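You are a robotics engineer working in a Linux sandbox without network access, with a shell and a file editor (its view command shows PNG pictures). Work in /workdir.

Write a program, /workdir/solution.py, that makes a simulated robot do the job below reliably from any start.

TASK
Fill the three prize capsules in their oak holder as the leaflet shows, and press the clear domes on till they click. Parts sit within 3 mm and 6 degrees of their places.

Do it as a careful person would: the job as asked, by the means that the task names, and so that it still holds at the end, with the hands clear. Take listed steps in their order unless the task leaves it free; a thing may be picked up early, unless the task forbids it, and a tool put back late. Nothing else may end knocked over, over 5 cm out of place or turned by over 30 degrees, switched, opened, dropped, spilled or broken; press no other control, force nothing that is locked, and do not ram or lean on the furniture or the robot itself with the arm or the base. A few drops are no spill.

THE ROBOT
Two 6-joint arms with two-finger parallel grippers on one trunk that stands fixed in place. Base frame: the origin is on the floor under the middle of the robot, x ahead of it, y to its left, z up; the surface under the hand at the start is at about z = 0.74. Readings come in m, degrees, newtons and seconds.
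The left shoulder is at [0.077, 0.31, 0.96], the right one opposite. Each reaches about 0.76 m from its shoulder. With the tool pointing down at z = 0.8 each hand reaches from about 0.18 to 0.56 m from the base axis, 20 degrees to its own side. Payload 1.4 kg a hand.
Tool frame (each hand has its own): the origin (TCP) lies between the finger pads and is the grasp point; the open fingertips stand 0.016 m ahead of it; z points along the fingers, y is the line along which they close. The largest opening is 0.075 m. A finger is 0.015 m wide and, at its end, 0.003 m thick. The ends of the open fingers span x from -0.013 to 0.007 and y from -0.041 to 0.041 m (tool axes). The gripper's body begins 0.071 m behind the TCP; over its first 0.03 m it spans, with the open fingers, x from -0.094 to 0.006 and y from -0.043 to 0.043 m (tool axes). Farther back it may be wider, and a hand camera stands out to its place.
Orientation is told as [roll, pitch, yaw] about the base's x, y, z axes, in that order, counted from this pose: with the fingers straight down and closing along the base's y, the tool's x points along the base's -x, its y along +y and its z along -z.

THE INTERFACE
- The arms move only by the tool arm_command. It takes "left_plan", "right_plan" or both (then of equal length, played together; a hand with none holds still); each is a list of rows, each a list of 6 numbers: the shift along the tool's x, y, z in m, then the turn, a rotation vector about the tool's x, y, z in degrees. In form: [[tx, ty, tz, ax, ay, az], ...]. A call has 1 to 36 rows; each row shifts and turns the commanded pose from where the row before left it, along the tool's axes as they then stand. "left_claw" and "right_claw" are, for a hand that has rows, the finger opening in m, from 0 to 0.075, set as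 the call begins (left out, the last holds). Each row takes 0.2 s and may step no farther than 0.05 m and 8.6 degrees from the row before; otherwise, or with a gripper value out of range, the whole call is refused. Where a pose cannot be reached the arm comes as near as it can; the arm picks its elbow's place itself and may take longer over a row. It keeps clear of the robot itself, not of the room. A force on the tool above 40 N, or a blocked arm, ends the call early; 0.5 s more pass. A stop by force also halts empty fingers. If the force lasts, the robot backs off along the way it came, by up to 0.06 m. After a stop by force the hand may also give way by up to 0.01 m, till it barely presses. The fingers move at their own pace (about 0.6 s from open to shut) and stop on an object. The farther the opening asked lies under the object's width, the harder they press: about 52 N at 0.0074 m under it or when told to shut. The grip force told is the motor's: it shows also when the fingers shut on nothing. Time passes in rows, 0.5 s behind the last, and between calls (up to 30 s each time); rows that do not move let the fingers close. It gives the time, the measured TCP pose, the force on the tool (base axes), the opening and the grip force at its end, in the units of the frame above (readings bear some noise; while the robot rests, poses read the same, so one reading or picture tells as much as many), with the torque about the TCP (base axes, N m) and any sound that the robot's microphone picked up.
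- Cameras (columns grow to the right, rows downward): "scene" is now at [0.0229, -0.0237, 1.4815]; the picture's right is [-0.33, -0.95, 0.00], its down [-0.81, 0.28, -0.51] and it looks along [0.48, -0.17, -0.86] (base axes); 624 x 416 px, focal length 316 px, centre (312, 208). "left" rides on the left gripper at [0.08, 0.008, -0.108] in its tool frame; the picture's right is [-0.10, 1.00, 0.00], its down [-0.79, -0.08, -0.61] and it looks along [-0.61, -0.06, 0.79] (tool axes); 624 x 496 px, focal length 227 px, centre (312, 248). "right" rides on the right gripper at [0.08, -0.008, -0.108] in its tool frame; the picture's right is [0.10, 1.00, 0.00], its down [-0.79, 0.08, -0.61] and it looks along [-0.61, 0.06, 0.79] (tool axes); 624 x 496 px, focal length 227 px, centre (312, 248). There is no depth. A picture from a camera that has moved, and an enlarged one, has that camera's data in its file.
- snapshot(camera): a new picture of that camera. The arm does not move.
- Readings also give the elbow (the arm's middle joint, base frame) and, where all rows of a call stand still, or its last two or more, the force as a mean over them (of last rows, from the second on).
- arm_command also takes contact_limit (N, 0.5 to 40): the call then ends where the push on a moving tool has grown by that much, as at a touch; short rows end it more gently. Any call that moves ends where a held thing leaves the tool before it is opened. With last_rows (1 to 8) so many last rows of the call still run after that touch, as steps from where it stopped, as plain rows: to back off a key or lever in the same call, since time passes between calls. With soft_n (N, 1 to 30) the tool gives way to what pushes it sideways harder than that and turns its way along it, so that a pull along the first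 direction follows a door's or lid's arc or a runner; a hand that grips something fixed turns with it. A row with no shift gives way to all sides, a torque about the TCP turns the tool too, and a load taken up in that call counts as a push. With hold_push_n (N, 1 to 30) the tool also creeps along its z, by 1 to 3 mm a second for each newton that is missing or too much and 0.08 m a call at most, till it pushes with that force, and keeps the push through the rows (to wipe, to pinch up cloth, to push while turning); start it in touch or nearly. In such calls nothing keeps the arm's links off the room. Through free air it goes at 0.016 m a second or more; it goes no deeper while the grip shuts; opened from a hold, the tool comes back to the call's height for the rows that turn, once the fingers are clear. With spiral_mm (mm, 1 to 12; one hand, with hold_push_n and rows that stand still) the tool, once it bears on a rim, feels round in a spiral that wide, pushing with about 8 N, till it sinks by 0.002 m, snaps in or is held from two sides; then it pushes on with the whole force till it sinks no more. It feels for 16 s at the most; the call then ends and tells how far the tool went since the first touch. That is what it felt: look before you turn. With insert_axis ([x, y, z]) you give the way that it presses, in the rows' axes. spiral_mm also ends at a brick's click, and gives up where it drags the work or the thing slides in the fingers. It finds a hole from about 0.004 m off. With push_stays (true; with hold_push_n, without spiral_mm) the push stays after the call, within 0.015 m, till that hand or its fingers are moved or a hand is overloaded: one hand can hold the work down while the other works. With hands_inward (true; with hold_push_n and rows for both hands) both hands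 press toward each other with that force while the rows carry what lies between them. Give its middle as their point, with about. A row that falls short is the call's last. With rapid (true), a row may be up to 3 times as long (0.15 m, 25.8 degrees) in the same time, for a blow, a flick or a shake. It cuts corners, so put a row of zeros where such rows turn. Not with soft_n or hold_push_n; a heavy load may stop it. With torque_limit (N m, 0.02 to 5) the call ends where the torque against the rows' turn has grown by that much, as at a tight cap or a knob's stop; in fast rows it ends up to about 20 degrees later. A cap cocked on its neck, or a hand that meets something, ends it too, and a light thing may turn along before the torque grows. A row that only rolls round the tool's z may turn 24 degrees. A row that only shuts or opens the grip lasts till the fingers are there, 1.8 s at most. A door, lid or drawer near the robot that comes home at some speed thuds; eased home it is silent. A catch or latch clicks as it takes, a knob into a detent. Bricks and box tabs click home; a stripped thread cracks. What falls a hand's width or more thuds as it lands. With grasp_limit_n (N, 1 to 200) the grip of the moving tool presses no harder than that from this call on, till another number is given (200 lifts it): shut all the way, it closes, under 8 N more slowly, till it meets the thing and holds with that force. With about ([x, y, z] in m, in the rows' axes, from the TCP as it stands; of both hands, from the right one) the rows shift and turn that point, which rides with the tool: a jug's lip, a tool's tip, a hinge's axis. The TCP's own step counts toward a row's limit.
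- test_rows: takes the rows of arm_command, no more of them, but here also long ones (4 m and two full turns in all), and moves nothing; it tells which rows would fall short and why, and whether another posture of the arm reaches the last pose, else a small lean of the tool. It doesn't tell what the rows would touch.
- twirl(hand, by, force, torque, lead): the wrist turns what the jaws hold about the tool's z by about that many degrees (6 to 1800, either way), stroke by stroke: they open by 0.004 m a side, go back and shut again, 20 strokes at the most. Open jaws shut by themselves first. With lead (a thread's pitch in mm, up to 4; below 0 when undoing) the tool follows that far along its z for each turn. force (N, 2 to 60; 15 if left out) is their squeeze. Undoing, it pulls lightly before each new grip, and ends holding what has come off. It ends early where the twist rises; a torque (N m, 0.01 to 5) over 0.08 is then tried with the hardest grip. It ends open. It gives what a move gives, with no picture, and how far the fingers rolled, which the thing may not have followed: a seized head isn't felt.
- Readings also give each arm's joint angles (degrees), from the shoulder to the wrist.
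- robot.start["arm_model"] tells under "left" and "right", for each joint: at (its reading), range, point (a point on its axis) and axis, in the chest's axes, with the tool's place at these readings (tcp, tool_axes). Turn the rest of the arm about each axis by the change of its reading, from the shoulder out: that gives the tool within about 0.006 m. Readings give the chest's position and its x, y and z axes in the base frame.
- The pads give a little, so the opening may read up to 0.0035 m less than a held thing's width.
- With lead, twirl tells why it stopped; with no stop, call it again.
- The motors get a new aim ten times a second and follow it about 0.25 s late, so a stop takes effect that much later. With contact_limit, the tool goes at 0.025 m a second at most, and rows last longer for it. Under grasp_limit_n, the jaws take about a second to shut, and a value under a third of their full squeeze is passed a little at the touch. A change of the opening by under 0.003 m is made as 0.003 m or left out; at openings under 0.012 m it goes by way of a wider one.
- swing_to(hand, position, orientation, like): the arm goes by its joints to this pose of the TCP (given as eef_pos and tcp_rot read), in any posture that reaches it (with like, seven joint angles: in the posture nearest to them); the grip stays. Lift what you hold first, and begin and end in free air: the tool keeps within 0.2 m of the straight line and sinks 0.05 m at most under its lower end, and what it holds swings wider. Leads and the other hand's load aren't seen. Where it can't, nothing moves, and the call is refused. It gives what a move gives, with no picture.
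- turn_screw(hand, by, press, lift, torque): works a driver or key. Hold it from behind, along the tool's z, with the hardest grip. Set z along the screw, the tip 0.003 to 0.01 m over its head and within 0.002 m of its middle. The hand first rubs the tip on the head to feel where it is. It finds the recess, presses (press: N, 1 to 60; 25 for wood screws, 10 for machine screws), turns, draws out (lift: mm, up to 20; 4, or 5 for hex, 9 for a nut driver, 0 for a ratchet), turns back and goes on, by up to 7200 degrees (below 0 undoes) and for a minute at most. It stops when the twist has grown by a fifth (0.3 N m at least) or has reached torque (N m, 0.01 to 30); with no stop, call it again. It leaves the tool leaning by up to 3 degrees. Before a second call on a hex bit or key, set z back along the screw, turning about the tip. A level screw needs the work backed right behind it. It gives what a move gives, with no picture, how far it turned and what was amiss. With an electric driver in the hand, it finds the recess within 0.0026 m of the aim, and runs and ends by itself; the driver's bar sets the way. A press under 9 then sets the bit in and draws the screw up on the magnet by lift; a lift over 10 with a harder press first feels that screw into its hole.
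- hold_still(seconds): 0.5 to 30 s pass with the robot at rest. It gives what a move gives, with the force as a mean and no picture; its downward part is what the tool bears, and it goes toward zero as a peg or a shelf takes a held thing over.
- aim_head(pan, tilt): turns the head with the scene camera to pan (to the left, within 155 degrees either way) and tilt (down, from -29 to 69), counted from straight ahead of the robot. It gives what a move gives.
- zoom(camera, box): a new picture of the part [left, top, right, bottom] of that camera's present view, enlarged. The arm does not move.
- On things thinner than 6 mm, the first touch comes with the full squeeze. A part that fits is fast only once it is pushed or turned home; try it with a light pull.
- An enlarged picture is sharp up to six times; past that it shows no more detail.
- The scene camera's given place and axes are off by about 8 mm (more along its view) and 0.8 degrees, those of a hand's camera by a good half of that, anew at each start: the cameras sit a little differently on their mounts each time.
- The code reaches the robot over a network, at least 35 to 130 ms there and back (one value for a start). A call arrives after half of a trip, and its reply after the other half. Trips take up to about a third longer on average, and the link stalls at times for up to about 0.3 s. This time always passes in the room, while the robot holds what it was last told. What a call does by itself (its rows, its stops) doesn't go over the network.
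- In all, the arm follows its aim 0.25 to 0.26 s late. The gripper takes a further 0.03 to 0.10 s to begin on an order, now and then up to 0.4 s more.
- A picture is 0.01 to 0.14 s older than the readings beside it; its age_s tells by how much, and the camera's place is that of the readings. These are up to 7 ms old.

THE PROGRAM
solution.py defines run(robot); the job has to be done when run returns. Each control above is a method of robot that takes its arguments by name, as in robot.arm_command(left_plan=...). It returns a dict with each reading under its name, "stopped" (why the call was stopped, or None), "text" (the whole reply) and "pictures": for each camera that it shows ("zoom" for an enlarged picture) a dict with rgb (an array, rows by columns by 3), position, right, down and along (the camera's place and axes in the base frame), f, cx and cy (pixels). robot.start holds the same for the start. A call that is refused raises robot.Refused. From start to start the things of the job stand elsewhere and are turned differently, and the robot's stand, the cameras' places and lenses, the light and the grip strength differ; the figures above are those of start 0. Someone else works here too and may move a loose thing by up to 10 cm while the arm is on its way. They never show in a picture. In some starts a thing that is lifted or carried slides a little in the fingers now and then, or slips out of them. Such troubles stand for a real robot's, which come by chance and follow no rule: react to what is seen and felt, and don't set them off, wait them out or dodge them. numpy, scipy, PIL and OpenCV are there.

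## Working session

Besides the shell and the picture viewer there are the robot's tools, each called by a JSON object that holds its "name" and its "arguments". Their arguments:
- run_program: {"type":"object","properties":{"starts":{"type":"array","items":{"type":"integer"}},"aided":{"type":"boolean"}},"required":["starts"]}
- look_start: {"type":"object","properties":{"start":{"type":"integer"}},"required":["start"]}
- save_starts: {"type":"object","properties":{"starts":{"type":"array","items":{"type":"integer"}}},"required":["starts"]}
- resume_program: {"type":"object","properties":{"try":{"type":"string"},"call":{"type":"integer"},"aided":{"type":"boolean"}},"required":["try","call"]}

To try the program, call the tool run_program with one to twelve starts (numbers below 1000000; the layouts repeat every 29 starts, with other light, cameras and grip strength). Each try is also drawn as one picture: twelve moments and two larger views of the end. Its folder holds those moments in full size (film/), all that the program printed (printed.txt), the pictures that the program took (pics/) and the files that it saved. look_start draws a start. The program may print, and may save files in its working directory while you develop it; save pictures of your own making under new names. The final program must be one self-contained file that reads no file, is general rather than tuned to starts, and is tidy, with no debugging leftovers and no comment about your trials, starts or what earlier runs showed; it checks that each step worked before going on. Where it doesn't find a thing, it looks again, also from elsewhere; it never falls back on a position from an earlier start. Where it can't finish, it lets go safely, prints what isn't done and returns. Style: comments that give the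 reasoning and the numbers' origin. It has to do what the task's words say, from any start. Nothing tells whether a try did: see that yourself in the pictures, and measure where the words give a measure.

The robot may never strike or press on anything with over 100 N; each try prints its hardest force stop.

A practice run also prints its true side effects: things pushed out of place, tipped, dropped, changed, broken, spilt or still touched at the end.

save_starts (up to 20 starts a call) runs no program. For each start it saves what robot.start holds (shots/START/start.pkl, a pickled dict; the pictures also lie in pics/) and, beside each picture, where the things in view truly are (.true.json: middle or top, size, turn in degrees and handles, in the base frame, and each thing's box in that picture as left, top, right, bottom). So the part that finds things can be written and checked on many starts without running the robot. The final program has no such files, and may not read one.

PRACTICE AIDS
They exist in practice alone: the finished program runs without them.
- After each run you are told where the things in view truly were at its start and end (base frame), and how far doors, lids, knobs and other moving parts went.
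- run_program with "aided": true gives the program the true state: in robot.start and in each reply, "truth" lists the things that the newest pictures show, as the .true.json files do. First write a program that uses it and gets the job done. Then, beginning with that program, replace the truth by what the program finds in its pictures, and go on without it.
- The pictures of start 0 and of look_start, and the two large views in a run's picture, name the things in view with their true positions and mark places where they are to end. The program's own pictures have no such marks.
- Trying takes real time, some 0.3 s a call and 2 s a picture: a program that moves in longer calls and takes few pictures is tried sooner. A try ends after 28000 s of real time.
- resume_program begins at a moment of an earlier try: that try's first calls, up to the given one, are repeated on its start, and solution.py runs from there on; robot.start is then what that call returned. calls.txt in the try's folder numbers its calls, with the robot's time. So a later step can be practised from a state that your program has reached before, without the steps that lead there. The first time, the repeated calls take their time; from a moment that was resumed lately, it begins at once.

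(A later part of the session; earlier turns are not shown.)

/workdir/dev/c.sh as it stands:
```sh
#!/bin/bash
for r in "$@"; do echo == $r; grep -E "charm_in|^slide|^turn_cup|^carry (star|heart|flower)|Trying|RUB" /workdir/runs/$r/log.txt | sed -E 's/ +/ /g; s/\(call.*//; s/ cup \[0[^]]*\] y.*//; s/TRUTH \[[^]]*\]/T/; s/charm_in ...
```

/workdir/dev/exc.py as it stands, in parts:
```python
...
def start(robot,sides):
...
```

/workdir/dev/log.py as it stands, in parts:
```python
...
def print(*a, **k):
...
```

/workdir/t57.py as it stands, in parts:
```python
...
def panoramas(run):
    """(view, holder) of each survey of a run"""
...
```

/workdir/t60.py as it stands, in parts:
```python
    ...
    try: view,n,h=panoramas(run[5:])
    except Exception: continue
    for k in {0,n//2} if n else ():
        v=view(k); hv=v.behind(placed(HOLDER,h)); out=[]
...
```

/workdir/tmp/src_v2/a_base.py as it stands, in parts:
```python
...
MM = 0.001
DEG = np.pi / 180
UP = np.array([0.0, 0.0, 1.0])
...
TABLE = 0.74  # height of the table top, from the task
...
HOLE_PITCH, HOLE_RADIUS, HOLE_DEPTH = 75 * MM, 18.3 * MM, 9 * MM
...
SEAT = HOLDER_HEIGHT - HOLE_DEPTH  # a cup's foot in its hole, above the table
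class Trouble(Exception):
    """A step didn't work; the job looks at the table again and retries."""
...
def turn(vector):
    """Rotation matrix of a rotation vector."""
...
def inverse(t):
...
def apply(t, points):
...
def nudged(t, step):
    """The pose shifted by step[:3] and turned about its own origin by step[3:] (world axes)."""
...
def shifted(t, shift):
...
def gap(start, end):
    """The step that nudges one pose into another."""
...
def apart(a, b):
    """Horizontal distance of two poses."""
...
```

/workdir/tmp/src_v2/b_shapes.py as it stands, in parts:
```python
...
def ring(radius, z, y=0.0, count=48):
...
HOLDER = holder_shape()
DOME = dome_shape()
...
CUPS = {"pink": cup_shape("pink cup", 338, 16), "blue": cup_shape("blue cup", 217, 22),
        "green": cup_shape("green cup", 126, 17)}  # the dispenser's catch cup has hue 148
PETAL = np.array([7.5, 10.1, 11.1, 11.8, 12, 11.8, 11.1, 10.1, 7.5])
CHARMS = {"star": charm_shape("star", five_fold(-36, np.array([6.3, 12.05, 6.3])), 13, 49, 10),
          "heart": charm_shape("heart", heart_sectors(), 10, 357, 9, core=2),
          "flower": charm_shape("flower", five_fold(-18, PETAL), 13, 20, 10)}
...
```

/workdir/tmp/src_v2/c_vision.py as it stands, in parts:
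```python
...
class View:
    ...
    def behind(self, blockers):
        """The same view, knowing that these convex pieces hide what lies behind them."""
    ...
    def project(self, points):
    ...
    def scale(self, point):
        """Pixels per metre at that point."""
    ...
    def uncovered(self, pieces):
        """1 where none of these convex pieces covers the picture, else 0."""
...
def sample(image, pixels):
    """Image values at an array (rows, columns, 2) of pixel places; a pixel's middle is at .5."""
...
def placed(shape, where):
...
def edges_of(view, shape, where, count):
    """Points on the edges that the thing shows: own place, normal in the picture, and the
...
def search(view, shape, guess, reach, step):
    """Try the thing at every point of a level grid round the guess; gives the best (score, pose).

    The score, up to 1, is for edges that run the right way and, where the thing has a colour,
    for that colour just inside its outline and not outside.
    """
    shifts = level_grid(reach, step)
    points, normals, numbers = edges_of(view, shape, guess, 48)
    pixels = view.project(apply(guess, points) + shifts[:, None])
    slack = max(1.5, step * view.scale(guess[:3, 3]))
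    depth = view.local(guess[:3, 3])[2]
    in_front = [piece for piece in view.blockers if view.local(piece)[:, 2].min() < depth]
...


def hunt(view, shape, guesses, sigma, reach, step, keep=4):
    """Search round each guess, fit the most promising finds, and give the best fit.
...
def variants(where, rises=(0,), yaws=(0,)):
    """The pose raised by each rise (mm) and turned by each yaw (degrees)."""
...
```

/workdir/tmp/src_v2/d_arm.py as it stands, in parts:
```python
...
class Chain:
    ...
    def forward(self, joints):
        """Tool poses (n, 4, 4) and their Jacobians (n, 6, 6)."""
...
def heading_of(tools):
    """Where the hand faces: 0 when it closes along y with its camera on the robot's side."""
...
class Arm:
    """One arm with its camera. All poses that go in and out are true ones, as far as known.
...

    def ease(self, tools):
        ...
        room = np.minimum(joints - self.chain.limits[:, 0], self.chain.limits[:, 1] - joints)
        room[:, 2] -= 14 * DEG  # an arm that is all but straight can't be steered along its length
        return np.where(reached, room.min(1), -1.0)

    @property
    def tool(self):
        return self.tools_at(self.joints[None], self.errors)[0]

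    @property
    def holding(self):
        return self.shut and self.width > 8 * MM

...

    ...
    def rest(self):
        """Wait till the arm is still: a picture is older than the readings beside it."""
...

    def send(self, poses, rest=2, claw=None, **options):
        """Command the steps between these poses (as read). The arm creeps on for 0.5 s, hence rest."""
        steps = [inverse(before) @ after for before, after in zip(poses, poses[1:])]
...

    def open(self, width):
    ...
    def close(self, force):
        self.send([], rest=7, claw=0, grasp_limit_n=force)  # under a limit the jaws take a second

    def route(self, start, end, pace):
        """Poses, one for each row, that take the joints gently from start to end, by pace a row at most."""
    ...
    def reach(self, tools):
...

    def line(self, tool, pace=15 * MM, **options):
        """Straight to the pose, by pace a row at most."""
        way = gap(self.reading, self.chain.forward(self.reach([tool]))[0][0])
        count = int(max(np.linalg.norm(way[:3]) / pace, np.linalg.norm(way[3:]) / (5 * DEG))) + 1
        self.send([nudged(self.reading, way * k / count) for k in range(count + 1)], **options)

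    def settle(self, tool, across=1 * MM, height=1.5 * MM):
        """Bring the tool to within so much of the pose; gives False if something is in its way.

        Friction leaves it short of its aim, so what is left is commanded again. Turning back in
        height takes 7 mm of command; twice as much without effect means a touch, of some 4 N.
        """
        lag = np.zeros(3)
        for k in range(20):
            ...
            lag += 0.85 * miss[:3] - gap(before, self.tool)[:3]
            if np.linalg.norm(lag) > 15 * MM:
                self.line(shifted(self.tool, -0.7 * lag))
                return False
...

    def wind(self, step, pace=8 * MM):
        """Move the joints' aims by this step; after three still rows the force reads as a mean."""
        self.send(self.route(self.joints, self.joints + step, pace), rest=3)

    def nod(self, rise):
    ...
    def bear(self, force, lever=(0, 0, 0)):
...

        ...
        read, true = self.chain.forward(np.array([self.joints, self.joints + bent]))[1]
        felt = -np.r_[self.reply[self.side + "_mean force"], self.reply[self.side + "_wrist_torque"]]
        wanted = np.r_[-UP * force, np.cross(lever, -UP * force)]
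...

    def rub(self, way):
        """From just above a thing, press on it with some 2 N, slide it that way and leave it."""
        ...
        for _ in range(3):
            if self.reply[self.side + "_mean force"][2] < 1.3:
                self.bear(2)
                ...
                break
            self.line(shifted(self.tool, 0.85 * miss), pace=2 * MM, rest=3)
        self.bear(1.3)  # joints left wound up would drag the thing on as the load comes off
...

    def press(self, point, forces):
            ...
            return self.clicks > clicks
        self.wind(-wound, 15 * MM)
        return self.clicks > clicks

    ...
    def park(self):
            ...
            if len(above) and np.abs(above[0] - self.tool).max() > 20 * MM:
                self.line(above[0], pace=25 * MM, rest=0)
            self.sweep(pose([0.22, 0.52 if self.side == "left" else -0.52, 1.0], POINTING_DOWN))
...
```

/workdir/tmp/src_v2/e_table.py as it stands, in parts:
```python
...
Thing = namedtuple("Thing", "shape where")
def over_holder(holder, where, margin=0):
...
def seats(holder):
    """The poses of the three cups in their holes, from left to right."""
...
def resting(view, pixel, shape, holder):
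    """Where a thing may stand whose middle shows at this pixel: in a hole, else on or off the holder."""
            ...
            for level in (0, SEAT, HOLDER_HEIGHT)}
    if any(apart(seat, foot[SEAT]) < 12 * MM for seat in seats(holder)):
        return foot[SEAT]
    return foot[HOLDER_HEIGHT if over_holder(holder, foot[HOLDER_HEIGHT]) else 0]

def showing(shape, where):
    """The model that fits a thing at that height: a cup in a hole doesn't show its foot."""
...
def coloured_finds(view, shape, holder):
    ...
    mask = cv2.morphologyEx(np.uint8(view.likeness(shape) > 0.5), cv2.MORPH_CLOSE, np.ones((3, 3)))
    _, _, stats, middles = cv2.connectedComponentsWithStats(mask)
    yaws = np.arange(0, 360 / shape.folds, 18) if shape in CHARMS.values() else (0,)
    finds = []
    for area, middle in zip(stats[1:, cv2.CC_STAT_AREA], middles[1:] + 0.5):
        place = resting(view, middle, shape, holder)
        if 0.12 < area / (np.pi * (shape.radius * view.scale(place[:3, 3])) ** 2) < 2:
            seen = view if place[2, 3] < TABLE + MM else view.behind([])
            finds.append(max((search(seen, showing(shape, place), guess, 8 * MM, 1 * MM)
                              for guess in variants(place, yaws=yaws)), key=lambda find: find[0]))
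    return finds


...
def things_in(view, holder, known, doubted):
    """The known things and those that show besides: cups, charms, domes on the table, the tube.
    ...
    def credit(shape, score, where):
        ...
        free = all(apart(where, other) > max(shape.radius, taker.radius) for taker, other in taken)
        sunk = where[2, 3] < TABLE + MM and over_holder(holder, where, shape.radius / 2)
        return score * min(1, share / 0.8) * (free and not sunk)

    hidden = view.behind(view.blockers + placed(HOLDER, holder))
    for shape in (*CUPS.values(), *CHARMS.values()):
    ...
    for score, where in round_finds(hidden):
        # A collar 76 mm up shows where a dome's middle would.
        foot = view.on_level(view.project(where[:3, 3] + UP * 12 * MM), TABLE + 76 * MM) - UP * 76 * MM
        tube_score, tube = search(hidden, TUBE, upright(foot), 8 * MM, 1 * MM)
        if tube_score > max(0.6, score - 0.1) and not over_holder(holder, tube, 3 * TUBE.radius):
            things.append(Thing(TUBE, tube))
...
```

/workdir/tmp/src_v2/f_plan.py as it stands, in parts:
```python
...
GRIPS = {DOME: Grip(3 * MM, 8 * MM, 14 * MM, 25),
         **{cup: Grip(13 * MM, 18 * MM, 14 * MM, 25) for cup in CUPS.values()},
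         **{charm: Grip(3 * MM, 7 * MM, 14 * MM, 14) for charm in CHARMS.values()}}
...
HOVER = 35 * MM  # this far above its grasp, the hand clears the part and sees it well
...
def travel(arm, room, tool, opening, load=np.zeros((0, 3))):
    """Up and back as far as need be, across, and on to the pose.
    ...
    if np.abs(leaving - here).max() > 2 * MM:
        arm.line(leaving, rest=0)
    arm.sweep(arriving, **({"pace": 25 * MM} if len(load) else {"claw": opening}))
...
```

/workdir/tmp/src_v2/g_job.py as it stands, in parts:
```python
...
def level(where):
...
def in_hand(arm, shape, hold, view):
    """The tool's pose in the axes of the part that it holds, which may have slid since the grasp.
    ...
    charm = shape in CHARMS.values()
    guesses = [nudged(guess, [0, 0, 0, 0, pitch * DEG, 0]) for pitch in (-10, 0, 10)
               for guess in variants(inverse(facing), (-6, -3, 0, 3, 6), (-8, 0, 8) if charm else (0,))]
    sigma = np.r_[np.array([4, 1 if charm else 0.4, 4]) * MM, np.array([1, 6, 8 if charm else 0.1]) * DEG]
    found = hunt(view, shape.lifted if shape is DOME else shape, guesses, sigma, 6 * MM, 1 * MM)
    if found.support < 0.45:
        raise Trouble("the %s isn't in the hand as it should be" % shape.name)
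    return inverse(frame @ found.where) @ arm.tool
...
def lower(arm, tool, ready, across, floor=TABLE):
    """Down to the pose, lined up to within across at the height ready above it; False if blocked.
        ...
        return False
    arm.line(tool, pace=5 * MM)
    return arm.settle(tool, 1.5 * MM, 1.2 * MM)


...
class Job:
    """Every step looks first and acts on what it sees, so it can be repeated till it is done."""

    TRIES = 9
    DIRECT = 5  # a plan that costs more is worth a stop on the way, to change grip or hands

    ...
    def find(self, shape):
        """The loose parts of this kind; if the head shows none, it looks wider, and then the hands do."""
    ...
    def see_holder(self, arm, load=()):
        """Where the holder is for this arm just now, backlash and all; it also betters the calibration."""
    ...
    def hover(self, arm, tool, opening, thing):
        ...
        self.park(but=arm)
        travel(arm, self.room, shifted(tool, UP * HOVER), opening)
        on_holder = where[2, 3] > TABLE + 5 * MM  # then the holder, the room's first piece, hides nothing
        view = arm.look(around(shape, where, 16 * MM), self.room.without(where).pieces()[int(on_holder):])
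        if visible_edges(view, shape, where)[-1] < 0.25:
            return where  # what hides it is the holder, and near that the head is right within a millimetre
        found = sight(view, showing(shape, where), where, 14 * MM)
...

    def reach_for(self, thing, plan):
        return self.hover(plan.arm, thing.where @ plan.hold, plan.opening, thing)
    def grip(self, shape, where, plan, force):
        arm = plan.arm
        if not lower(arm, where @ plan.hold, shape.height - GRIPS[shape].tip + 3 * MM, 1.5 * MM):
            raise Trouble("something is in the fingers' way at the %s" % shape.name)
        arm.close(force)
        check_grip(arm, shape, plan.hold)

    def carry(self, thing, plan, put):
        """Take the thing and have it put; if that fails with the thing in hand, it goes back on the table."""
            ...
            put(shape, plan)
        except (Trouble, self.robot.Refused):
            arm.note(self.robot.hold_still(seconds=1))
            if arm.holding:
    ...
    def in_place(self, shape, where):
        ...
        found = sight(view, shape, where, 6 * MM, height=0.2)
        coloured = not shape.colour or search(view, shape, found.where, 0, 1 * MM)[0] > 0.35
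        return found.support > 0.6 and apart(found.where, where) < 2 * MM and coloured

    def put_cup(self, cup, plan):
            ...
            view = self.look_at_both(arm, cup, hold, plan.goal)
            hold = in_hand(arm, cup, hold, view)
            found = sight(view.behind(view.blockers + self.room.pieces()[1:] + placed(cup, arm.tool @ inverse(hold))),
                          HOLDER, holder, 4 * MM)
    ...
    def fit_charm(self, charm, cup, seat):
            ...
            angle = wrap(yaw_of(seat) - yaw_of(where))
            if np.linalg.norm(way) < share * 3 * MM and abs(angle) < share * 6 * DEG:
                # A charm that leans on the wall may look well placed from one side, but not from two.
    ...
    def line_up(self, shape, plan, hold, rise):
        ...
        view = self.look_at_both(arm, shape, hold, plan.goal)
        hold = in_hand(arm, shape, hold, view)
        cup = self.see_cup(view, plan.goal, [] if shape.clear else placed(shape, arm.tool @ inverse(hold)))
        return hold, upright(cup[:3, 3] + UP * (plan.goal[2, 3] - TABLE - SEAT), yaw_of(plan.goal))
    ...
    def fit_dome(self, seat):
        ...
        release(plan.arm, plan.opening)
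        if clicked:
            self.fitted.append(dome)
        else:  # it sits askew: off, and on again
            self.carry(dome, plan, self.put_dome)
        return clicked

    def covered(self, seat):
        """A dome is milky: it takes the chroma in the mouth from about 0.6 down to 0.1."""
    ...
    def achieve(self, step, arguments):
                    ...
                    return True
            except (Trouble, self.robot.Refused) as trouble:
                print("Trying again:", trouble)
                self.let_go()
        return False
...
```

```bash
cd /workdir && python - <<'E'
import re
def sub(f, old, new):
    s=open(f).read(); assert s.count(old)==1,(f,old[:50],s.count(old)); open(f,'w').write(s.replace(old,new))

# ---- shapes
sub('src/b_shapes.py','PETAL = np.array([7.5, 10.1, 11.1, 11.8, 12, 11.8, 11.1, 10.1, 7.5])','PETAL = np.array([7.4, 9.95, 10.95, 11.6, 11.8, 11.6, 10.95, 9.95, 7.4])')

# ---- vision
sub('src/c_vision.py','''    points, normals, numbers = edges_of(view, shape, guess, 48)
''','''    points, normals, numbers = edges_of(view, shape, guess, 48)
    if not len(points):  # it would be a mere speck
        return 0.0, guess
''')

# ---- table
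sub('src/e_table.py','''    if any(apart(seat, foot[SEAT]) < 12 * MM for seat in seats(holder)):
        return foot[SEAT]
''','''    if shape in CUPS.values() and any(apart(seat, foot[SEAT]) < 12 * MM for seat in seats(holder)):
        return foot[SEAT]
''')
sub('src/e_table.py','''    _, _, stats, middles = cv2.connectedComponentsWithStats(mask)
    yaws = np.arange(0, 360 / shape.folds, 18) if shape in CHARMS.values() else (0,)
    finds = []
    for area, middle in zip(stats[1:, cv2.CC_STAT_AREA], middles[1:] + 0.5):
        place = resting(view, middle, shape, holder)
        if 0.12 < area / (np.pi * (shape.radius * view.scale(place[:3, 3])) ** 2) < 2:
            seen = view if place[2, 3] < TABLE + MM else view.behind([])
            finds.append(max((search(seen, showing(shape, place), guess, 8 * MM, 1 * MM)
                              for guess in variants(place, yaws=yaws)), key=lambda find: find[0]))
    return finds
''','''    masks, yaws, finds = [mask], (0,), []
    if shape in CHARMS.values():  # oak is nearly orange or yellow, so a patch may run on over the holder
        masks.append(mask * np.uint8(cv2.erode(view.uncovered(placed(HOLDER, holder)), np.ones((3, 3)))))
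        yaws = np.arange(0, 360 / shape.folds, 18)
    patches = [np.c_[stats[1:, cv2.CC_STAT_AREA], middles[1:] + 0.5]
               for _, _, stats, middles in map(cv2.connectedComponentsWithStats, masks)]
    for area, *middle in np.unique(np.vstack(patches), axis=0):
        place = resting(view, middle, shape, holder)
        radius = shape.radius * view.scale(place[:3, 3])
        if radius > 3 and 0.12 < area / (np.pi * radius ** 2) < 2 and np.linalg.norm(place[:2, 3]) < 0.9:
            seen = view if place[2, 3] < TABLE + MM else view.behind([])
            finds.append(max((search(seen, showing(shape, place), guess, 8 * MM, 1 * MM)
                              for guess in variants(place, yaws=yaws)), key=lambda find: find[0]))
    return finds
''')
sub('src/e_table.py','''        sunk = where[2, 3] < TABLE + MM and over_holder(holder, where, shape.radius / 2)
        return score * min(1, share / 0.8) * (free and not sunk)
''','''        sunk = where[2, 3] < TABLE + MM and over_holder(holder, where, shape.radius / 2)
        hole = shape in CHARMS.values() and any(apart(where, seat) < HOLE_RADIUS for seat in seats(holder))
        return score * min(1, share / 0.8) * (free and not sunk and not hole)
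''')
sub('src/e_table.py','''        # A collar 76 mm up shows where a dome's middle would.
''','''        # The tube's collar, 76 mm up, is dark in its middle; a dome is lightest there.
        rim, middle = (sample(view.tone, view.project(apply(where, ring(radius * MM, 13 * MM)))[None]).mean()
                       for radius in (17, 4))
''')
sub('src/e_table.py','if tube_score > max(0.6, score - 0.1) and not','if tube_score > 0.55 and rim > middle and not')

# ---- arm
sub('src/d_arm.py','''        room[:, 2] -= 14 * DEG  # an arm that is all but straight can't be steered along its length
''','''        room[:, 2] = (room[:, 2] - 14 * DEG) / 2  # a nearly straight arm can't be steered along its length
''')
sub('src/d_arm.py','''    def send(self, poses, rest=2, claw=None, **options):
        """Command the steps between these poses (as read). The arm creeps on for 0.5 s, hence rest."""''','''    def send(self, poses, rest=3, claw=None, **options):
        """Command the steps between these poses (as read).

        The arm creeps on for 0.5 s, hence the still rows; over them the force reads as a mean.
        """''')
sub('src/d_arm.py','''        self.send([], rest=7, claw=0, grasp_limit_n=force)  # under a limit the jaws take a second
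''','''        """Touch softly first: a hard first touch jolts the part, and throws about what lies in it."""
        for limit in (4, force):
            self.send([], rest=7, claw=0, grasp_limit_n=limit)  # under a limit the jaws take a second
''')
sub('src/d_arm.py','''    def line(self, tool, pace=15 * MM, **options):
        """Straight to the pose, by pace a row at most."""
        way = gap(self.reading, self.chain.forward(self.reach([tool]))[0][0])
        count = int(max(np.linalg.norm(way[:3]) / pace, np.linalg.norm(way[3:]) / (5 * DEG))) + 1
        self.send([nudged(self.reading, way * k / count) for k in range(count + 1)], **options)
''','''    def line(self, tool, pace=15 * MM):
        """Straight to the pose, by pace a row at most; slower where the joints have far to turn."""
        joints = self.reach([tool])
        way = gap(self.reading, self.chain.forward(joints)[0][0])
        length = max(np.linalg.norm(way[:3]), 0.3 * np.abs(joints - self.joints).max())  # 0.3 m: a link
        count = int(max(length / pace, np.linalg.norm(way[3:]) / (5 * DEG))) + 1
        self.send([nudged(self.reading, way * k / count) for k in range(count + 1)])
''')
sub('src/d_arm.py','''        height takes 7 mm of command; twice as much without effect means a touch, of some 4 N.
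''','''        height takes 7 mm of command; twice as much without effect means a touch, of some 4 N.
        A stretched arm is stiffer, so there the force tells of it first.
''')
sub('src/d_arm.py','''            if np.linalg.norm(lag) > 15 * MM:
''','''            if np.linalg.norm(lag) > 15 * MM or (self.force[2] > 4 and np.linalg.norm(self.force) > 9):
''')
sub('src/d_arm.py','''        """Move the joints' aims by this step; after three still rows the force reads as a mean."""
        self.send(self.route(self.joints, self.joints + step, pace), rest=3)
''','''        """Move the joints' aims by this step."""
        self.send(self.route(self.joints, self.joints + step, pace))
''')
sub('src/d_arm.py','''felt = -np.r_[self.reply[self.side + "_mean force"], self.reply''','''felt = -np.r_[self.force, self.reply''')
sub('src/d_arm.py','''if self.reply[self.side + "_mean force"][2] < 1.3:''','''if self.force[2] < 1.3:''')
sub('src/d_arm.py','''pace=2 * MM, rest=3)''','''pace=2 * MM)''')
sub('src/d_arm.py','''    @property
    def holding(self):''','''    @property
    def force(self):
        return np.array(self.reply.get(self.side + "_mean force", self.reply[self.side + "_force"]))

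    @property
    def holding(self):''')
sub('src/d_arm.py','''        self.wind(-wound, 15 * MM)
''','''        self.wind(-0.9 * wound, 15 * MM)  # the rest has gone into the click; undoing that too would lift the cup
''')
sub('src/d_arm.py','''self.line(above[0], pace=25 * MM, rest=0)''','''self.line(above[0], pace=25 * MM)''')
sub('src/f_plan.py','''arm.line(leaving, rest=0)''','''arm.line(leaving)''')

# ---- job
sub('src/g_job.py','''    guesses = [nudged(guess, [0, 0, 0, 0, pitch * DEG, 0]) for pitch in (-10, 0, 10)
               for guess in variants(inverse(facing), (-6, -3, 0, 3, 6), (-8, 0, 8) if charm else (0,))]
    sigma = np.r_[np.array([4, 1 if charm else 0.4, 4]) * MM, np.array([1, 6, 8 if charm else 0.1]) * DEG]
    found = hunt(view, shape.lifted if shape is DOME else shape, guesses, sigma, 6 * MM, 1 * MM)
    if found.support < 0.45:
''','''    guesses = variants(inverse(facing), (-6, -3, 0, 3, 6), (-8, 0, 8) if charm else (0,))
    sigma = np.r_[np.array([3, 1, 3] if charm else [4, 0.4, 4]) * MM, np.array([1, 2, 4] if charm else [1, 6, 0.1]) * DEG]
    found = None
    for swivel in (0, -10, 10):  # a swivel looks much like a shift, so it is believed only if it fits clearly better
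        swivelled = [nudged(guess, [0, 0, 0, 0, swivel * DEG, 0]) for guess in guesses]
        other = hunt(view, shape.lifted if shape is DOME else shape, swivelled, sigma, 6 * MM, 1 * MM)
        if found is None or other.support > found.support + 0.06:
            found = other
        if found.support > 0.9:
            break
    if found.support < 0.45:
''')
sub('src/g_job.py','''    arm.line(tool, pace=5 * MM)
    return arm.settle(tool, 1.5 * MM, 1.2 * MM)
''','''    arm.line(shifted(tool, UP * 6 * MM), pace=5 * MM)  # in one go the soft wrist would dip too far
    if arm.settle(tool, 1.5 * MM, 1.2 * MM):
        return True
    return np.linalg.norm(gap(arm.tool, tool)[:3]) < 4.5 * MM  # a touch so late is the ground's
''')
sub('src/g_job.py','''        travel(arm, self.room, shifted(tool, UP * HOVER), opening)
        on_holder''','''        travel(arm, self.room, shifted(tool, UP * HOVER), opening)
        if self.in_hole(where):
            arm.rest()
            return level(self.see_holder(arm) @ inverse(self.room.holder) @ where)
        on_holder''')
sub('src/g_job.py','''    def reach_for(self, thing, plan):''','''    def in_hole(self, where):
        return any(apart(where, seat) < 3 * MM for seat in seats(self.room.holder))

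    def reach_for(self, thing, plan):''')
sub('src/g_job.py','''        arm = plan.arm
        if not lower(arm, where @ plan.hold, shape.height - GRIPS[shape].tip + 3 * MM, 1.5 * MM):
            raise Trouble("something is in the fingers' way at the %s" % shape.name)
        arm.close(force)
''','''        arm, tool = plan.arm, where @ plan.hold
        if not lower(arm, tool, shape.height - GRIPS[shape].tip + 3 * MM, 1.5 * MM):
            raise Trouble("something is in the fingers' way at the %s" % shape.name)
        if self.in_hole(where):  # shut off its middle, the fingers would roll the cup along the hole's wall
            arm.settle(tool, 0.5 * MM, 2 * MM)
        arm.close(force)
''')
sub('src/g_job.py','''            hold = in_hand(arm, cup, hold, view)
''','''            hold = in_hand(arm, cup, plan.hold, view)
''')
sub('src/g_job.py','''        hold = in_hand(arm, shape, hold, view)
        cup = self.see_cup''','''        hold = in_hand(arm, shape, plan.hold, view)
        cup = self.see_cup''')
sub('src/g_job.py','''abs(angle) < share * 6 * DEG:''','''abs(angle) < share * 4.5 * DEG:''')
sub('src/g_job.py','''    TRIES = 9
''','''    TRIES = 12
''')
sub('src/g_job.py','''        if clicked:
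            self.fitted.append(dome)
        else:  # it sits askew: off, and on again
            self.carry(dome, plan, self.put_dome)
        return clicked
''','''        if not clicked:  # it sits askew: off, and on again
            self.carry(dome, plan, self.put_dome)
        elif self.covered(seat):
            self.fitted.append(dome)
            return True
        return False
''')
sub('src/g_job.py','''            except (Trouble, self.robot.Refused) as trouble:
                print("Trying again:", trouble)
''','''            except Exception as trouble:  # a refused call, or a fit that breaks down, is met the same way
                print("Trying again:", trouble)
''')
sub('src/g_job.py','''        except (Trouble, self.robot.Refused):
            arm.note''','''        except Exception:
            arm.note''')
sub('src/g_job.py','''        coloured = not shape.colour or search(view, shape, found.where, 0, 1 * MM)[0] > 0.35
''','''        coloured = search(view, shape, found.where, 0, 1 * MM)[0] > 0.35
''')
E
grep -n "rest=" src/*.py
cat >> dev/log.py <<'E'

import traceback
_let_go = Job.let_go
def let_go(j):
    tb = traceback.format_exc()
    if 'Trouble' not in tb.strip().split('\n')[-1]: print('EXC', tb); builtins.print('EXC', tb[-400:])
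    _let_go(j)
Job.let_go = let_go
E
cat > t61.py <<'E'
exec(open('t57.py').read().split("if __name__")[0])
for run,k in (('030_start8',0),('030_start23',0),('030_start23',7),('026_start5',0),('026_start2',0),('029_start19',0),('030_start17',0)):
    view,n,h=panoramas(run); t=time.time(); known=[Thing(c,s) for c,s in zip((CUPS['pink'],CUPS['green'],CUPS['blue']),seats(h))] if k else []
    print(run,' '.join('%s(%d,%d,%d)'%(t.shape.name.split()[0],*(t.where[:3,3]/MM)) for t in things_in(view(k),h,known,[])),'%.1f'%(time.time()-t))
E
python t61.py
```

```text
src/d_arm.py:187:    def send(self, poses, rest=3, claw=None, **options):
src/d_arm.py:204:        self.send([], rest=4, claw=width)
src/d_arm.py:209:            self.send([], rest=7, claw=0, grasp_limit_n=limit)  # under a limit the jaws take a second
030_start8 pink(424,34,740) blue(575,198,740) green(369,165,740) star(447,-218,740) heart(638,-14,740) flower(525,133,740) dome(624,-404,740) tube(558,335,740) dome(428,-98,740) dome(453,-278,740) 3.2
030_start23 pink(519,280,740) blue(369,50,740) green(369,255,740) star(639,-197,740) heart(587,108,740) flower(542,139,740) dome(647,2,740) dome(546,-128,740) dome(449,-82,740) tube(526,452,739) 2.9
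030_start23 pink(486,150,751) green(487,75,751) blue(488,0,751) star(639,-197,739) heart(586,108,740) flower(542,139,739) dome(647,2,740) dome(546,-128,740) dome(449,-82,740) tube(526,452,740) 2.9
026_start5 pink(522,302,740) blue(479,225,740) green(380,290,740) star(671,90,740) heart(418,101,740) flower(637,-139,740) dome(561,107,740) dome(524,-279,740) tube(543,437,740) dome(537,-156,740) dome(735,-76,740) dome(738,40,740) 3.1
026_start2 pink(474,248,740) blue(636,134,740) green(419,361,740) star(538,78,740) heart(369,137,740) flower(381,-122,740) dome(512,-114,740) dome(534,-23,740) tube(501,436,740) dome(367,-234,740) 3.1
029_start19 pink(547,167,740) blue(527,-73,740) green(321,70,740) star(368,-83,740) heart(511,104,740) flower(586,73,740) dome(581,-266,740) tube(502,398,740) dome(555,-181,740) dome(290,-76,740) 3.2
030_start17 pink(576,239,740) blue(482,303,740) green(448,175,740) star(654,-144,740) heart(643,117,740) flower(581,89,740) dome(631,-299,740) dome(528,-129,740) dome(453,-142,740) tube(569,402,740) 3.0
```

```bash
cd /workdir && dev/build.sh dev/log.py && cat dev/build.sh && python -c "import solution" && rm -f log.txt
```

```text
#!/bin/bash
# usage: dev/build.sh [extra files]
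cd /workdir; cat src/[a-z]_*.py "$@" > solution.py; python3 -c "import ast;ast.parse(open('solution.py').read())"
```

{"name": "run_program", "arguments": {"starts": [8,9,17,23], "aided": true}}

```text
start 8: the program ran to its end; ended at 1221 s after 596 calls; force stops 0; side effects: none; picture: runs/038_start8/film.png
truly, at the start (base frame, m): capsule cup middle [0.423, 0.043, 0.754], turned -169.0 degrees; puffy star charm middle [0.446, -0.208, 0.746], turned -53.0 degrees; capsule cup middle [0.367, 0.173, 0.754], turned 110.0 degrees; puffy heart charm middle [0.636, -0.005, 0.746], turned -90.0 degrees; capsule cup middle [0.572, 0.208, 0.754], turned -55.0 degrees; puffy flower charm middle [0.52, 0.141, 0.746], turned -36.0 degrees; capsule dome middle [0.456, -0.268, 0.754], turned 66.0 degrees; capsule dome middle [0.623, -0.394, 0.754], turned 155.0 degrees; capsule dome middle [0.427, -0.089, 0.754], turned 51.0 degrees; gumball bead middle [0.475, 0.395, 0.764], turned -90.0 degrees; gumball bead middle [0.475, 0.445, 0.764], turned -90.0 degrees; bead rest middle [0.475, 0.445, 0.747], turned -90.0 degrees; dispenser lid middle [0.555, 0.42, 0.746], turned -90.0 degrees; gumball bead middle [0.475, 0.495, 0.764], turned -90.0 degrees; puffy butterfly charm middle [0.601, -0.06, 0.746], turned -78.0 degrees; catch cup middle [0.555, 0.495, 0.749], turned -90.0 degrees
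truly, at the end (base frame, m): capsule cup middle [0.51, 0.045, 0.765], turned -164.0 degrees; puffy star charm middle [0.512, 0.043, 0.76], turned -90.0 degrees; capsule cup middle [0.51, -0.03, 0.765], turned 95.0 degrees; puffy heart charm middle [0.51, -0.029, 0.76], turned -89.0 degrees; capsule cup middle [0.51, -0.105, 0.765], turned -52.0 degrees; puffy flower charm middle [0.511, -0.104, 0.76], turned -89.0 degrees; capsule dome middle [0.51, -0.03, 0.787], turned 93.0 degrees; capsule dome middle [0.51, -0.105, 0.787], turned -173.0 degrees; capsule dome middle [0.51, 0.045, 0.787], turned 69.0 degrees; gumball bead middle [0.475, 0.495, 0.764], turned -90.0 degrees; gumball bead middle [0.475, 0.445, 0.764], turned -90.0 degrees; bead rest middle [0.475, 0.445, 0.747], turned -90.0 degrees; gumball bead middle [0.475, 0.395, 0.764], turned -90.0 degrees; catch cup middle [0.555, 0.495, 0.749], turned -90.0 degrees; dispenser lid middle [0.555, 0.42, 0.746], turned -90.0 degrees; dispenser tube middle [0.555, 0.345, 0.781], turned -90.0 degrees
Done: three capsules are filled and clicked shut.
END calls 596 t 1221.0 cpu 155

start 9: the program ran to its end; ended at 1362 s after 659 calls; force stops 0; side effects: none; picture: runs/038_start9/film.png
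truly, at the start (base frame, m): capsule cup middle [0.37, 0.144, 0.754], turned -18.0 degrees; puffy star charm middle [0.585, 0.124, 0.746], turned 17.0 degrees; capsule cup middle [0.515, 0.2, 0.754], turned -42.0 degrees; puffy heart charm middle [0.414, -0.015, 0.746], turned 159.0 degrees; capsule cup middle [0.589, 0.37, 0.754], turned 12.0 degrees; puffy flower charm middle [0.631, -0.036, 0.746], turned 149.0 degrees; capsule dome middle [0.503, -0.216, 0.754], turned 133.0 degrees; capsule dome middle [0.61, 0.039, 0.754], turned 142.0 degrees; capsule dome middle [0.397, -0.119, 0.754], turned -133.0 degrees; dispenser tube middle [0.505, 0.395, 0.781], turned -90.0 degrees; gumball bead middle [0.425, 0.445, 0.764], turned -90.0 degrees; puffy butterfly charm middle [0.551, -0.01, 0.746], turned -78.0 degrees; gumball bead middle [0.425, 0.495, 0.764], turned -90.0 degrees; bead rest middle [0.425, 0.495, 0.747], turned -90.0 degrees; dispenser lid middle [0.505, 0.47, 0.746], turned -90.0 degrees; gumball bead middle [0.425, 0.545, 0.764], turned -90.0 degrees
truly, at the end (base frame, m): capsule cup middle [0.46, 0.095, 0.765], turned -18.0 degrees; puffy star charm middle [0.461, 0.095, 0.76], turned -87.0 degrees; capsule cup middle [0.46, 0.019, 0.765], turned -50.0 degrees; puffy heart charm middle [0.46, 0.019, 0.76], turned -89.0 degrees; capsule cup middle [0.461, -0.055, 0.765], turned 2.0 degrees; puffy flower charm middle [0.462, -0.055, 0.76], turned -89.0 degrees; capsule dome middle [0.46, 0.019, 0.787], turned 159.0 degrees; capsule dome middle [0.461, -0.055, 0.787], turned 137.0 degrees; capsule dome middle [0.46, 0.095, 0.787], turned -136.0 degrees; gumball bead middle [0.425, 0.495, 0.764], turned -90.0 degrees; gumball bead middle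 [0.425, 0.545, 0.764], turned -90.0 degrees; gumball bead middle [0.425, 0.445, 0.764], turned -90.0 degrees; bead rest middle [0.425, 0.495, 0.747], turned -90.0 degrees; dispenser tube middle [0.505, 0.395, 0.781], turned -90.0 degrees; catch cup middle [0.505, 0.545, 0.749], turned -90.0 degrees; dispenser lid middle [0.505, 0.47, 0.746], turned -90.0 degrees
Done: three capsules are filled and clicked shut.
END calls 659 t 1361.5 cpu 203

start 17: the program ran to its end; ended at 1281 s after 650 calls; force stops 0; side effects: none; picture: runs/038_start17/film.png
truly, at the start (base frame, m): capsule cup middle [0.56, 0.232, 0.754], turned -35.0 degrees; puffy star charm middle [0.639, -0.153, 0.746], turned -128.0 degrees; capsule cup middle [0.433, 0.169, 0.754], turned 47.0 degrees; puffy heart charm middle [0.628, 0.11, 0.746], turned 164.0 degrees; capsule cup middle [0.469, 0.297, 0.754], turned -47.0 degrees; puffy flower charm middle [0.563, 0.082, 0.746], turned -107.0 degrees; capsule dome middle [0.439, -0.148, 0.754], turned -76.0 degrees; capsule dome middle [0.513, -0.135, 0.754], turned 109.0 degrees; capsule dome middle [0.617, -0.306, 0.754], turned 154.0 degrees; gumball bead middle [0.475, 0.495, 0.764], turned -90.0 degrees; gumball bead middle [0.475, 0.445, 0.764], turned -90.0 degrees; gumball bead middle [0.475, 0.545, 0.764], turned -90.0 degrees; bead rest middle [0.475, 0.495, 0.747], turned -90.0 degrees; dispenser tube middle [0.555, 0.395, 0.781], turned -90.0 degrees; dispenser lid middle [0.555, 0.47, 0.746], turned -90.0 degrees; catch cup middle [0.555, 0.545, 0.749], turned -90.0 degrees
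truly, at the end (base frame, m): capsule cup middle [0.51, 0.094, 0.765], turned -46.0 degrees; puffy star charm middle [0.511, 0.095, 0.76], turned -90.0 degrees; capsule cup middle [0.51, 0.02, 0.765], turned 105.0 degrees; puffy heart charm middle [0.51, 0.019, 0.76], turned -90.0 degrees; capsule cup middle [0.511, -0.055, 0.765], turned -94.0 degrees; puffy flower charm middle [0.511, -0.053, 0.76], turned -88.0 degrees; capsule dome middle [0.51, 0.094, 0.787], turned -51.0 degrees; capsule dome middle [0.511, -0.055, 0.787], turned 69.0 degrees; capsule dome middle [0.51, 0.02, 0.787], turned -169.0 degrees; gumball bead middle [0.475, 0.495, 0.764], turned -90.0 degrees; gumball bead middle [0.475, 0.545, 0.764], turned -90.0 degrees; gumball bead middle [0.475, 0.445, 0.764], turned -90.0 degrees; bead rest middle [0.475, 0.495, 0.747], turned -90.0 degrees; dispenser tube middle [0.555, 0.395, 0.781], turned -90.0 degrees; dispenser lid middle [0.555, 0.47, 0.746], turned -90.0 degrees; catch cup middle [0.555, 0.545, 0.749], turned -90.0 degrees
Done: three capsules are filled and clicked shut.
END calls 650 t 1280.7 cpu 154

start 23: the program ran to its end; ended at 1828 s after 866 calls; force stops 0; side effects: none; picture: runs/038_start23/film.png
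truly, at the start (base frame, m): capsule cup middle [0.546, 0.274, 0.754], turned -63.0 degrees; puffy star charm middle [0.655, -0.207, 0.746], turned 99.0 degrees; capsule cup middle [0.395, 0.252, 0.754], turned -146.0 degrees; puffy heart charm middle [0.61, 0.1, 0.746], turned -13.0 degrees; capsule cup middle [0.393, 0.047, 0.754], turned 153.0 degrees; puffy flower charm middle [0.565, 0.132, 0.746], turned -7.0 degrees; capsule dome middle [0.668, -0.006, 0.754], turned 129.0 degrees; capsule dome middle [0.469, -0.087, 0.754], turned 94.0 degrees; capsule dome middle [0.565, -0.134, 0.754], turned -173.0 degrees; dispenser tube middle [0.555, 0.445, 0.781], turned -90.0 degrees; gumball bead middle [0.475, 0.495, 0.764], turned -90.0 degrees; gumball bead middle [0.475, 0.545, 0.764], turned -90.0 degrees; puffy butterfly charm middle [0.601, 0.04, 0.746], turned -78.0 degrees; bead rest middle [0.475, 0.545, 0.747], turned -90.0 degrees
truly, at the end (base frame, m): capsule cup middle [0.51, 0.144, 0.765], turned -90.0 degrees; puffy star charm middle [0.51, 0.144, 0.76], turned -89.0 degrees; capsule cup middle [0.511, 0.069, 0.765], turned -178.0 degrees; puffy heart charm middle [0.511, 0.068, 0.76], turned -90.0 degrees; capsule cup middle [0.51, -0.005, 0.765], turned 128.0 degrees; puffy flower charm middle [0.51, -0.005, 0.76], turned -90.0 degrees; capsule dome middle [0.51, -0.005, 0.787], turned 127.0 degrees; capsule dome middle [0.51, 0.144, 0.787], turned 145.0 degrees; capsule dome middle [0.511, 0.069, 0.787], turned -155.0 degrees; gumball bead middle [0.475, 0.545, 0.764], turned -90.0 degrees; gumball bead middle [0.475, 0.495, 0.764], turned -90.0 degrees; gumball bead middle [0.475, 0.595, 0.764], turned -90.0 degrees; bead rest middle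 [0.475, 0.545, 0.747], turned -90.0 degrees; dispenser tube middle [0.555, 0.445, 0.781], turned -90.0 degrees; dispenser lid middle [0.555, 0.52, 0.746], turned -90.0 degrees; catch cup middle [0.555, 0.595, 0.749], turned -90.0 degrees
Done: three capsules are filled and clicked shut.
END calls 866 t 1828.1 cpu 259
```

```bash
cd /workdir; ls runs/038_start8; for s in 8 9 17 23; do echo "== $s"; grep -E "Trying|!!|EXC|set_down|settle -> False" runs/038_start$s/log.txt | cut -c1-170; done; dev/c.sh 038_start8 038_start23
```

```text
calls.txt
film
film.png
log.pkl
log.txt
pics
printed.txt
room.pkl
solution.py
== 8
Trying again: the green cup isn't where the head saw it
carry flower at [523.2 132.2 740. ] set_down left cost 2.7 lean 20 goal [350.   0.] yaw 18  (call 312, t 629, cpu 94)
   !! call 477 arm_command None ['heard: snap']
   !! call 539 arm_command None ['heard: snap']
   !! call 590 arm_command None ['heard: snap']
== 9
   !! call 537 arm_command None ['heard: snap']
   !! call 594 arm_command None ['heard: snap']
   !! call 653 arm_command None ['heard: snap']
== 17
   settle -> False n 4 miss [ -3.2   2.3 -11.    0.2   0.4   0.1] F [1.8, -1.3, 0.1]
   settle -> False n 4 miss [ 0.7  0.1 -6.8 -0.   0.  -0.1] F [-1.9, 1.0, 2.4]
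carry flower at [579.1  88.9 740. ] set_down left cost 3.1 lean 20 goal [350.   0.] yaw -6  (call 365, t 689, cpu 99)
   settle -> False n 10 miss [-1.2  0.2 -2.2 -0.8 -1.6  0.1] F [-1.1, 0.1, 0.2]
   !! call 526 arm_command None ['heard: snap']
   !! call 579 arm_command None ['heard: snap']
   !! call 644 arm_command None ['heard: snap']
== 23
Trying again: the pink cup isn't where the head saw it
carry star at [ 638.6 -198.   740. ] set_down right cost 4.9 lean 36 goal [350.   0.] yaw -76  (call 160, t 320, cpu 74)
   !! call 742 arm_command None ['heard: snap']
   !! call 796 arm_command None ['heard: snap']
   !! call 859 arm_command None ['heard: snap']
== 038_start8
Trying again: the green cup isn't where the head saw it
carry star at [ 446.5 -217.8 740. ] put_charm right cost 2.4 lean 32 goal [512.1 35.5] yaw -1 
 [51] hand:  [-1.7 0.3] yaw 0.0 T yaw 0 tilt 0
slide [ 1.7 -0.3] pink cup 
 [55] hand:  [ 0.3 -0.8] yaw 0.0 T yaw 0 tilt 0
 [57] head:  [ 0.5 -0.6] yaw -0.0 T yaw 0 tilt 0
carry heart at [637.9 -14.3 740. ] put_charm left cost 4.1 lean 40 goal [511.7 -39.5] yaw 3 
 [72] hand:  [-0.9 0.6] yaw 4.0 T yaw 5 tilt 0
turn_cup -4.0 
 [76] hand:  [-0.5 0.6] yaw 1.0 T yaw 1 tilt 0
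 [78] head:  [-0.3 0.7] yaw 1.0 T yaw 1 tilt 0
carry flower at [523.2 132.2 740. ] set_down left cost 2.7 lean 20 goal [350. 0.] yaw 18 
carry flower at [350.8 2.9 740. ] put_charm right cost 2.5 lean 20 goal [ 511.4 -114.5] yaw -36 
 [95] hand:  [ 0.3 -0.3] yaw -36.0 T yaw -36 tilt 0
turn_cup 36.0 
 [99] hand:  [ 0.9 -0.5] yaw -6.0 T yaw -6 tilt 0 cup [0.509, -0.104, 0.765] 
turn_cup 6.0 
 [103] hand:  [ 0.9 -0.3] yaw 0.0 T yaw 1 tilt 0
 [105] head:  [ 1.1 -0.5] yaw 72.0 T yaw 1 tilt 0
== 038_start23
Trying again: the pink cup isn't where the head saw it
carry star at [ 638.6 -198. 740. ] set_down right cost 4.9 lean 36 goal [350. 0.] yaw -76 
carry star at [348. -2.2 740. ] put_charm left cost 0.7 lean 20 goal [486.2 150.7] yaw 3 
 [57] hand:  [-1.8 -0.1] yaw 1.0 T yaw 1 tilt 0
slide [1.8 0.1] pink cup 
 [61] hand:  [-2.3 0.5] yaw 1.0 T yaw 1 tilt 0
slide [ 2.3 -0.5] pink cup 
 [65] hand:  [-2.6 0.5] yaw 1.0 T yaw 1 tilt 0
slide [ 2.6 -0.5] pink cup 
 [69] hand:  [-0.9 0.3] yaw 1.0 T yaw 1 tilt 0
 [71] head:  [-0.9 0.1] yaw 1.0 T yaw 1 tilt 0
carry heart at [586.9 107.8 740. ] put_charm left cost 3.1 lean 32 goal [487.5 75.7] yaw 12 
 [82] hand:  [ 0.3 -1.3] yaw 12.0 T yaw 12 tilt 0
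turn_cup -12.0 
 [86] hand:  [ 0.2 -1.1] yaw -1.0 T yaw 0 tilt 0
 [88] head:  [ 0.3 -0.9] yaw -1.0 T yaw 0 tilt 0
carry flower at [542.3 139.3 740. ] put_charm left cost 1.9 lean 28 goal [488.8 0.7] yaw 7 
 [99] hand:  [ 0.5 -2.7] yaw 10.0 T yaw 10 tilt 0 cup [0.511, -0.005, 0.765] 
slide [-0.5 2.7] blue cup 
 [103] hand:  [-2.3 -2.8] yaw 10.0 T yaw 10 tilt 0 cup [0.511, -0.005, 0.765] 
slide [2.3 2.8] blue cup 
 [107] hand:  [-0.4 -2. ] yaw 10.0 T yaw 11 tilt 0 cup [0.511, -0.005, 0.765] 
slide [0.4 2. ] blue cup 
 [111] hand:  [-2.6 -2.6] yaw 11.0 T yaw 11 tilt 0 cup [0.509, -0.006, 0.765] 
slide [2.6 2.6] blue cup 
 [115] hand:  [-2.8 -2.5] yaw 11.0 T yaw 11 tilt 0 cup [0.509, -0.006, 0.765] 
slide [2.8 2.5] blue cup 
 [119] hand:  [-1.6 -1.4] yaw 11.0 T yaw 11 tilt 0 cup [0.509, -0.006, 0.765] 
slide [1.6 1.4] blue cup 
 [123] hand:  [-3.1 -2.4] yaw 13.0 T yaw 13 tilt 0 cup [0.509, -0.005, 0.765] 
slide [3.1 2.4] blue cup 
 [127] hand:  [-3. -2.3] yaw 14.0 T yaw 14 tilt 0 cup [0.509, -0.006, 0.765] 
slide [3. 2.3] blue cup 
 [131] hand:  [-2.9 -2.5] yaw 15.0 T yaw 14 tilt 0 cup [0.509, -0.006, 0.765] 
slide [2.9 2.5] blue cup 
 [135] hand:  [-2.3 -2.8] yaw 15.0 T yaw 15 tilt 0 cup [0.509, -0.006, 0.765] 
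slide [2.3 2.8] blue cup 
 [139] hand:  [-1.4 -2.2] yaw 15.0 T yaw 15 tilt 0 cup [0.509, -0.006, 0.765] 
slide [1.4 2.2] blue cup 
 [143] hand:  [-2.6 -2.7] yaw 16.0 T yaw 16 tilt 0 cup [0.509, -0.006, 0.765] 
slide [2.6 2.7] blue cup 
 [148] hand:  [-2.2 -2.2] yaw 16.0 T yaw 16 tilt 0 cup [0.509, -0.006, 0.765] 
slide [2.2 2.2] blue cup 
 [152] hand:  [ 0.2 -0.5] yaw 16.0 T yaw 16 tilt 0 cup [0.509, -0.006, 0.765] 
turn_cup -16.0 
 [156] hand:  [-0.1 -0.7] yaw 0.0 T yaw 1 tilt 0 cup [0.509, -0.006, 0.765] 
 [158] head:  [ 0. -0.8] yaw 0.0 T yaw 1 tilt 0 cup [0.509, -0.006, 0.765] 
```

```bash
cd /workdir && grep -n -A9 "^slide \[2.6 2.6\]" runs/038_start23/log.txt | cut -c1-200; grep -c . runs/038_start23/calls.txt; cat dev/ex9.py | head -70
```

```text
251:slide [2.6 2.6] blue cup  (call 451, t 921, cpu 147)
252-   [112] slide/hover/see_holder holder sup 0.93 vis 0.66 off [-2.3  0.7  2.8 -0.   1.4  0.2] at [485.2  76.4 742.8] yaw 1.2
253-   settle -> True n 2 miss [-0.  -0.4 -0.7  0.   0.2 -0.3] F [-0.6, -1.2, 0.2]
254-   settle -> True n 1 miss [-0.4 -0.4 -0.9 -0.   0.1 -0.1] F [-0.6, -0.5, 0.5]
255-   [113] fit_charm/top_view/see_holder holder sup 1.00 vis 0.13 off [ 0.4 -1.3  0.3  0.1  0.  -0.1] at [487.9  74.4 740.3] yaw 0.9
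256-   [114] way_home/see_cup/sight blue cup sup 1.00 vis 1.00 off [-0.7  0.5  0.6  1.   0.1  0. ] at [488.1   1.2 751.6] yaw 1.0
257-   loop [58. -9. 19. 12. 21.]
258-   [115] charm_in hand: rel cup [-2.8 -2.5] yaw 11.0 TRUTH [0.506, -0.007, 0.76] yaw 11 tilt 0 cup [0.509, -0.006, 0.765] 
259-slide [2.8 2.5] blue cup  (call 471, t 966, cpu 154)
260-   [116] slide/hover/see_holder holder sup 0.92 vis 0.66 off [-2.2  0.8  2.2 -0.   1.1  0.2] at [485.3  76.5 742.2] yaw 1.2
866

def _rub(self, way):
    p0 = self.tool[:3, 3]; mode = STATE['mode']; job, seat = STATE['job'], STATE['seat']
    def true():
        r = self.reply; c = job.see_cup(self.look(around(CUPS["pink"], seat, 6 * MM), still=True), seat); return self.tool[:3, 3] - c[:3, 3]
    t0 = true()
    show = lambda tag: print('      RUB', tag, (self.tool[:3, 3] - p0) / MM, 'seen', (true() - t0) / MM, self.reply.get(self.side + '_mean force'))
    self.nod(-5 * MM); show('down')
    for _ in range(5):
        if self.reply[self.side + '_mean force'][2] > mode - 0.7: break
        self.bear(mode); show('bear')
    end = self.tool[:3, 3] + way
    for _ in range(12):
        miss = (end - self.tool[:3, 3]) * [1, 1, 0]
        if np.linalg.norm(miss) < 0.4 * MM or miss @ way < 0: break
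        self.line(shifted(self.tool, 0.85 * miss), pace=2 * MM, rest=3)
    show('moved'); self.bear(mode / 2); show('relaxed'); self.bear(0); show('relaxed')
    self.nod(10 * MM); show('up')
    self.line(shifted(self.tool, UP * HOVER))
Arm.rub = _rub
def look_into(job, charm, seat):
    view = job.top_view(seat); cup = Thing(job.cup_at(seat), job.see_cup(view, seat)); return cup.where, charm_in(view, charm, cup, range(360 // charm.folds))
def _run(robot):
    job = Job(robot); rng = np.random.default_rng(1)
    job.face_holder()
    for arm in job.arms: job.calibrate(arm)
    for (colour, name), seat in list(zip(LEAFLET, seats(job.head.holder))):
        charm = CHARMS[name]
        job.achieve(job.fit_cup, (CUPS[colour], seat))
        job.deliver(job.find(charm), shifted(seat, UP * CUP_HEIGHT), job.put_charm)
        job.filled(charm, seat)
        cup, where = look_into(job, charm, seat)
        for k in range(6):
            try:
                a = rng.uniform(0, 6.28); STATE['mode'] = (2, 3, 4)[k // 2]; STATE['job'], STATE['seat'] = job, seat
                way = (cup[:3, 3] + (k % 2 == 0) * 3 * MM * np.r_[np.cos(a), np.sin(a), 0] - where[:3, 3]) * [1, 1, 0]
                job.slide(Thing(charm, where), seat, way); old = where; heading = heading_of([a for a in job.arms if not a.parked][0].tool)
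                cup, where = look_into(job, charm, seat)
                print('SLIDE', name, 'mode', STATE['mode'], 'heading %.0f' % (heading / DEG), 'wanted', way[:2] / MM, 'got', gap(old, where)[:2] / MM, 'turn %.1f' % (gap(old, where)[5] / DEG), 'err %.1f' % (np.linalg.norm(way[:2] - gap(old, where)[:2]) / MM))
            except Trouble as e: print('SLIDE trouble', e)
    job.park()
```

```bash
cd /workdir && sed -n 450,472p runs/038_start23/calls.txt; ls runs/038_start23/pics | sort -n | awk -F_ '$1>=450 && $1<=472' | grep png
```

```text
450 921.3 s zoom
451 926.0 s zoom
452 933.2 s arm_command
453 934.3 s hold_still
454 934.5 s zoom
455 937.4 s arm_command
456 939.0 s arm_command
457 940.4 s arm_command
458 942.1 s arm_command
459 943.7 s arm_command
460 945.1 s arm_command
461 946.7 s arm_command
462 948.9 s arm_command
463 951.0 s arm_command
464 952.4 s arm_command
465 954.2 s arm_command
466 956.0 s arm_command
467 957.8 s arm_command
468 964.6 s arm_command
469 965.7 s hold_still
470 965.8 s zoom
471 971.2 s zoom
472 978.5 s arm_command
457_zoom.png
458_zoom.png
461_zoom.png
```

```bash
cd /workdir && cat > dev/ex13.py <<'E'

def run(robot):
    np.set_printoptions(linewidth=200, suppress=True, precision=1)
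    side = min(('left', 'right'), key=lambda s: robot.start[s + '_eef_pos'][2])
    robot.start['pictures'] = dict(robot.start.get('pictures') or {}, **{side: robot.snapshot(camera=side)['pictures'][side]})
    arm = Arm(robot, side); p0 = arm.tool[:3, 3]; tip0 = apply(arm.tool, np.array([6, 0, 16.5]) * MM)
    print(side, np.degrees(arm.joints), heading_of(arm.tool) / DEG)
    send = arm.send
    def show():
        r = robot.zoom(camera=side, box=[262, 210, 362, 289])
        T = [(t['name'].split()[1], np.round((np.array(t['centre']) - [.51, -.005, .76]) * 1000), t['yaw'] + 90, t['tilt']) for t in r['truth'] if abs(t['centre'][0] - .51) < .015 and abs(t['centre'][1] + .005) < .015]
        print((apply(arm.tool, np.array([6, 0, 16.5]) * MM) - tip0) / MM, arm.force, T)
    def spy(*a, **k):
        send(*a, **k); show()
    arm.send = spy; show()
    arm.rub(np.array([2.6, 2.6, 0]) * MM)
E
dev/build.sh dev/ex13.py
```

```text
(no output)
```

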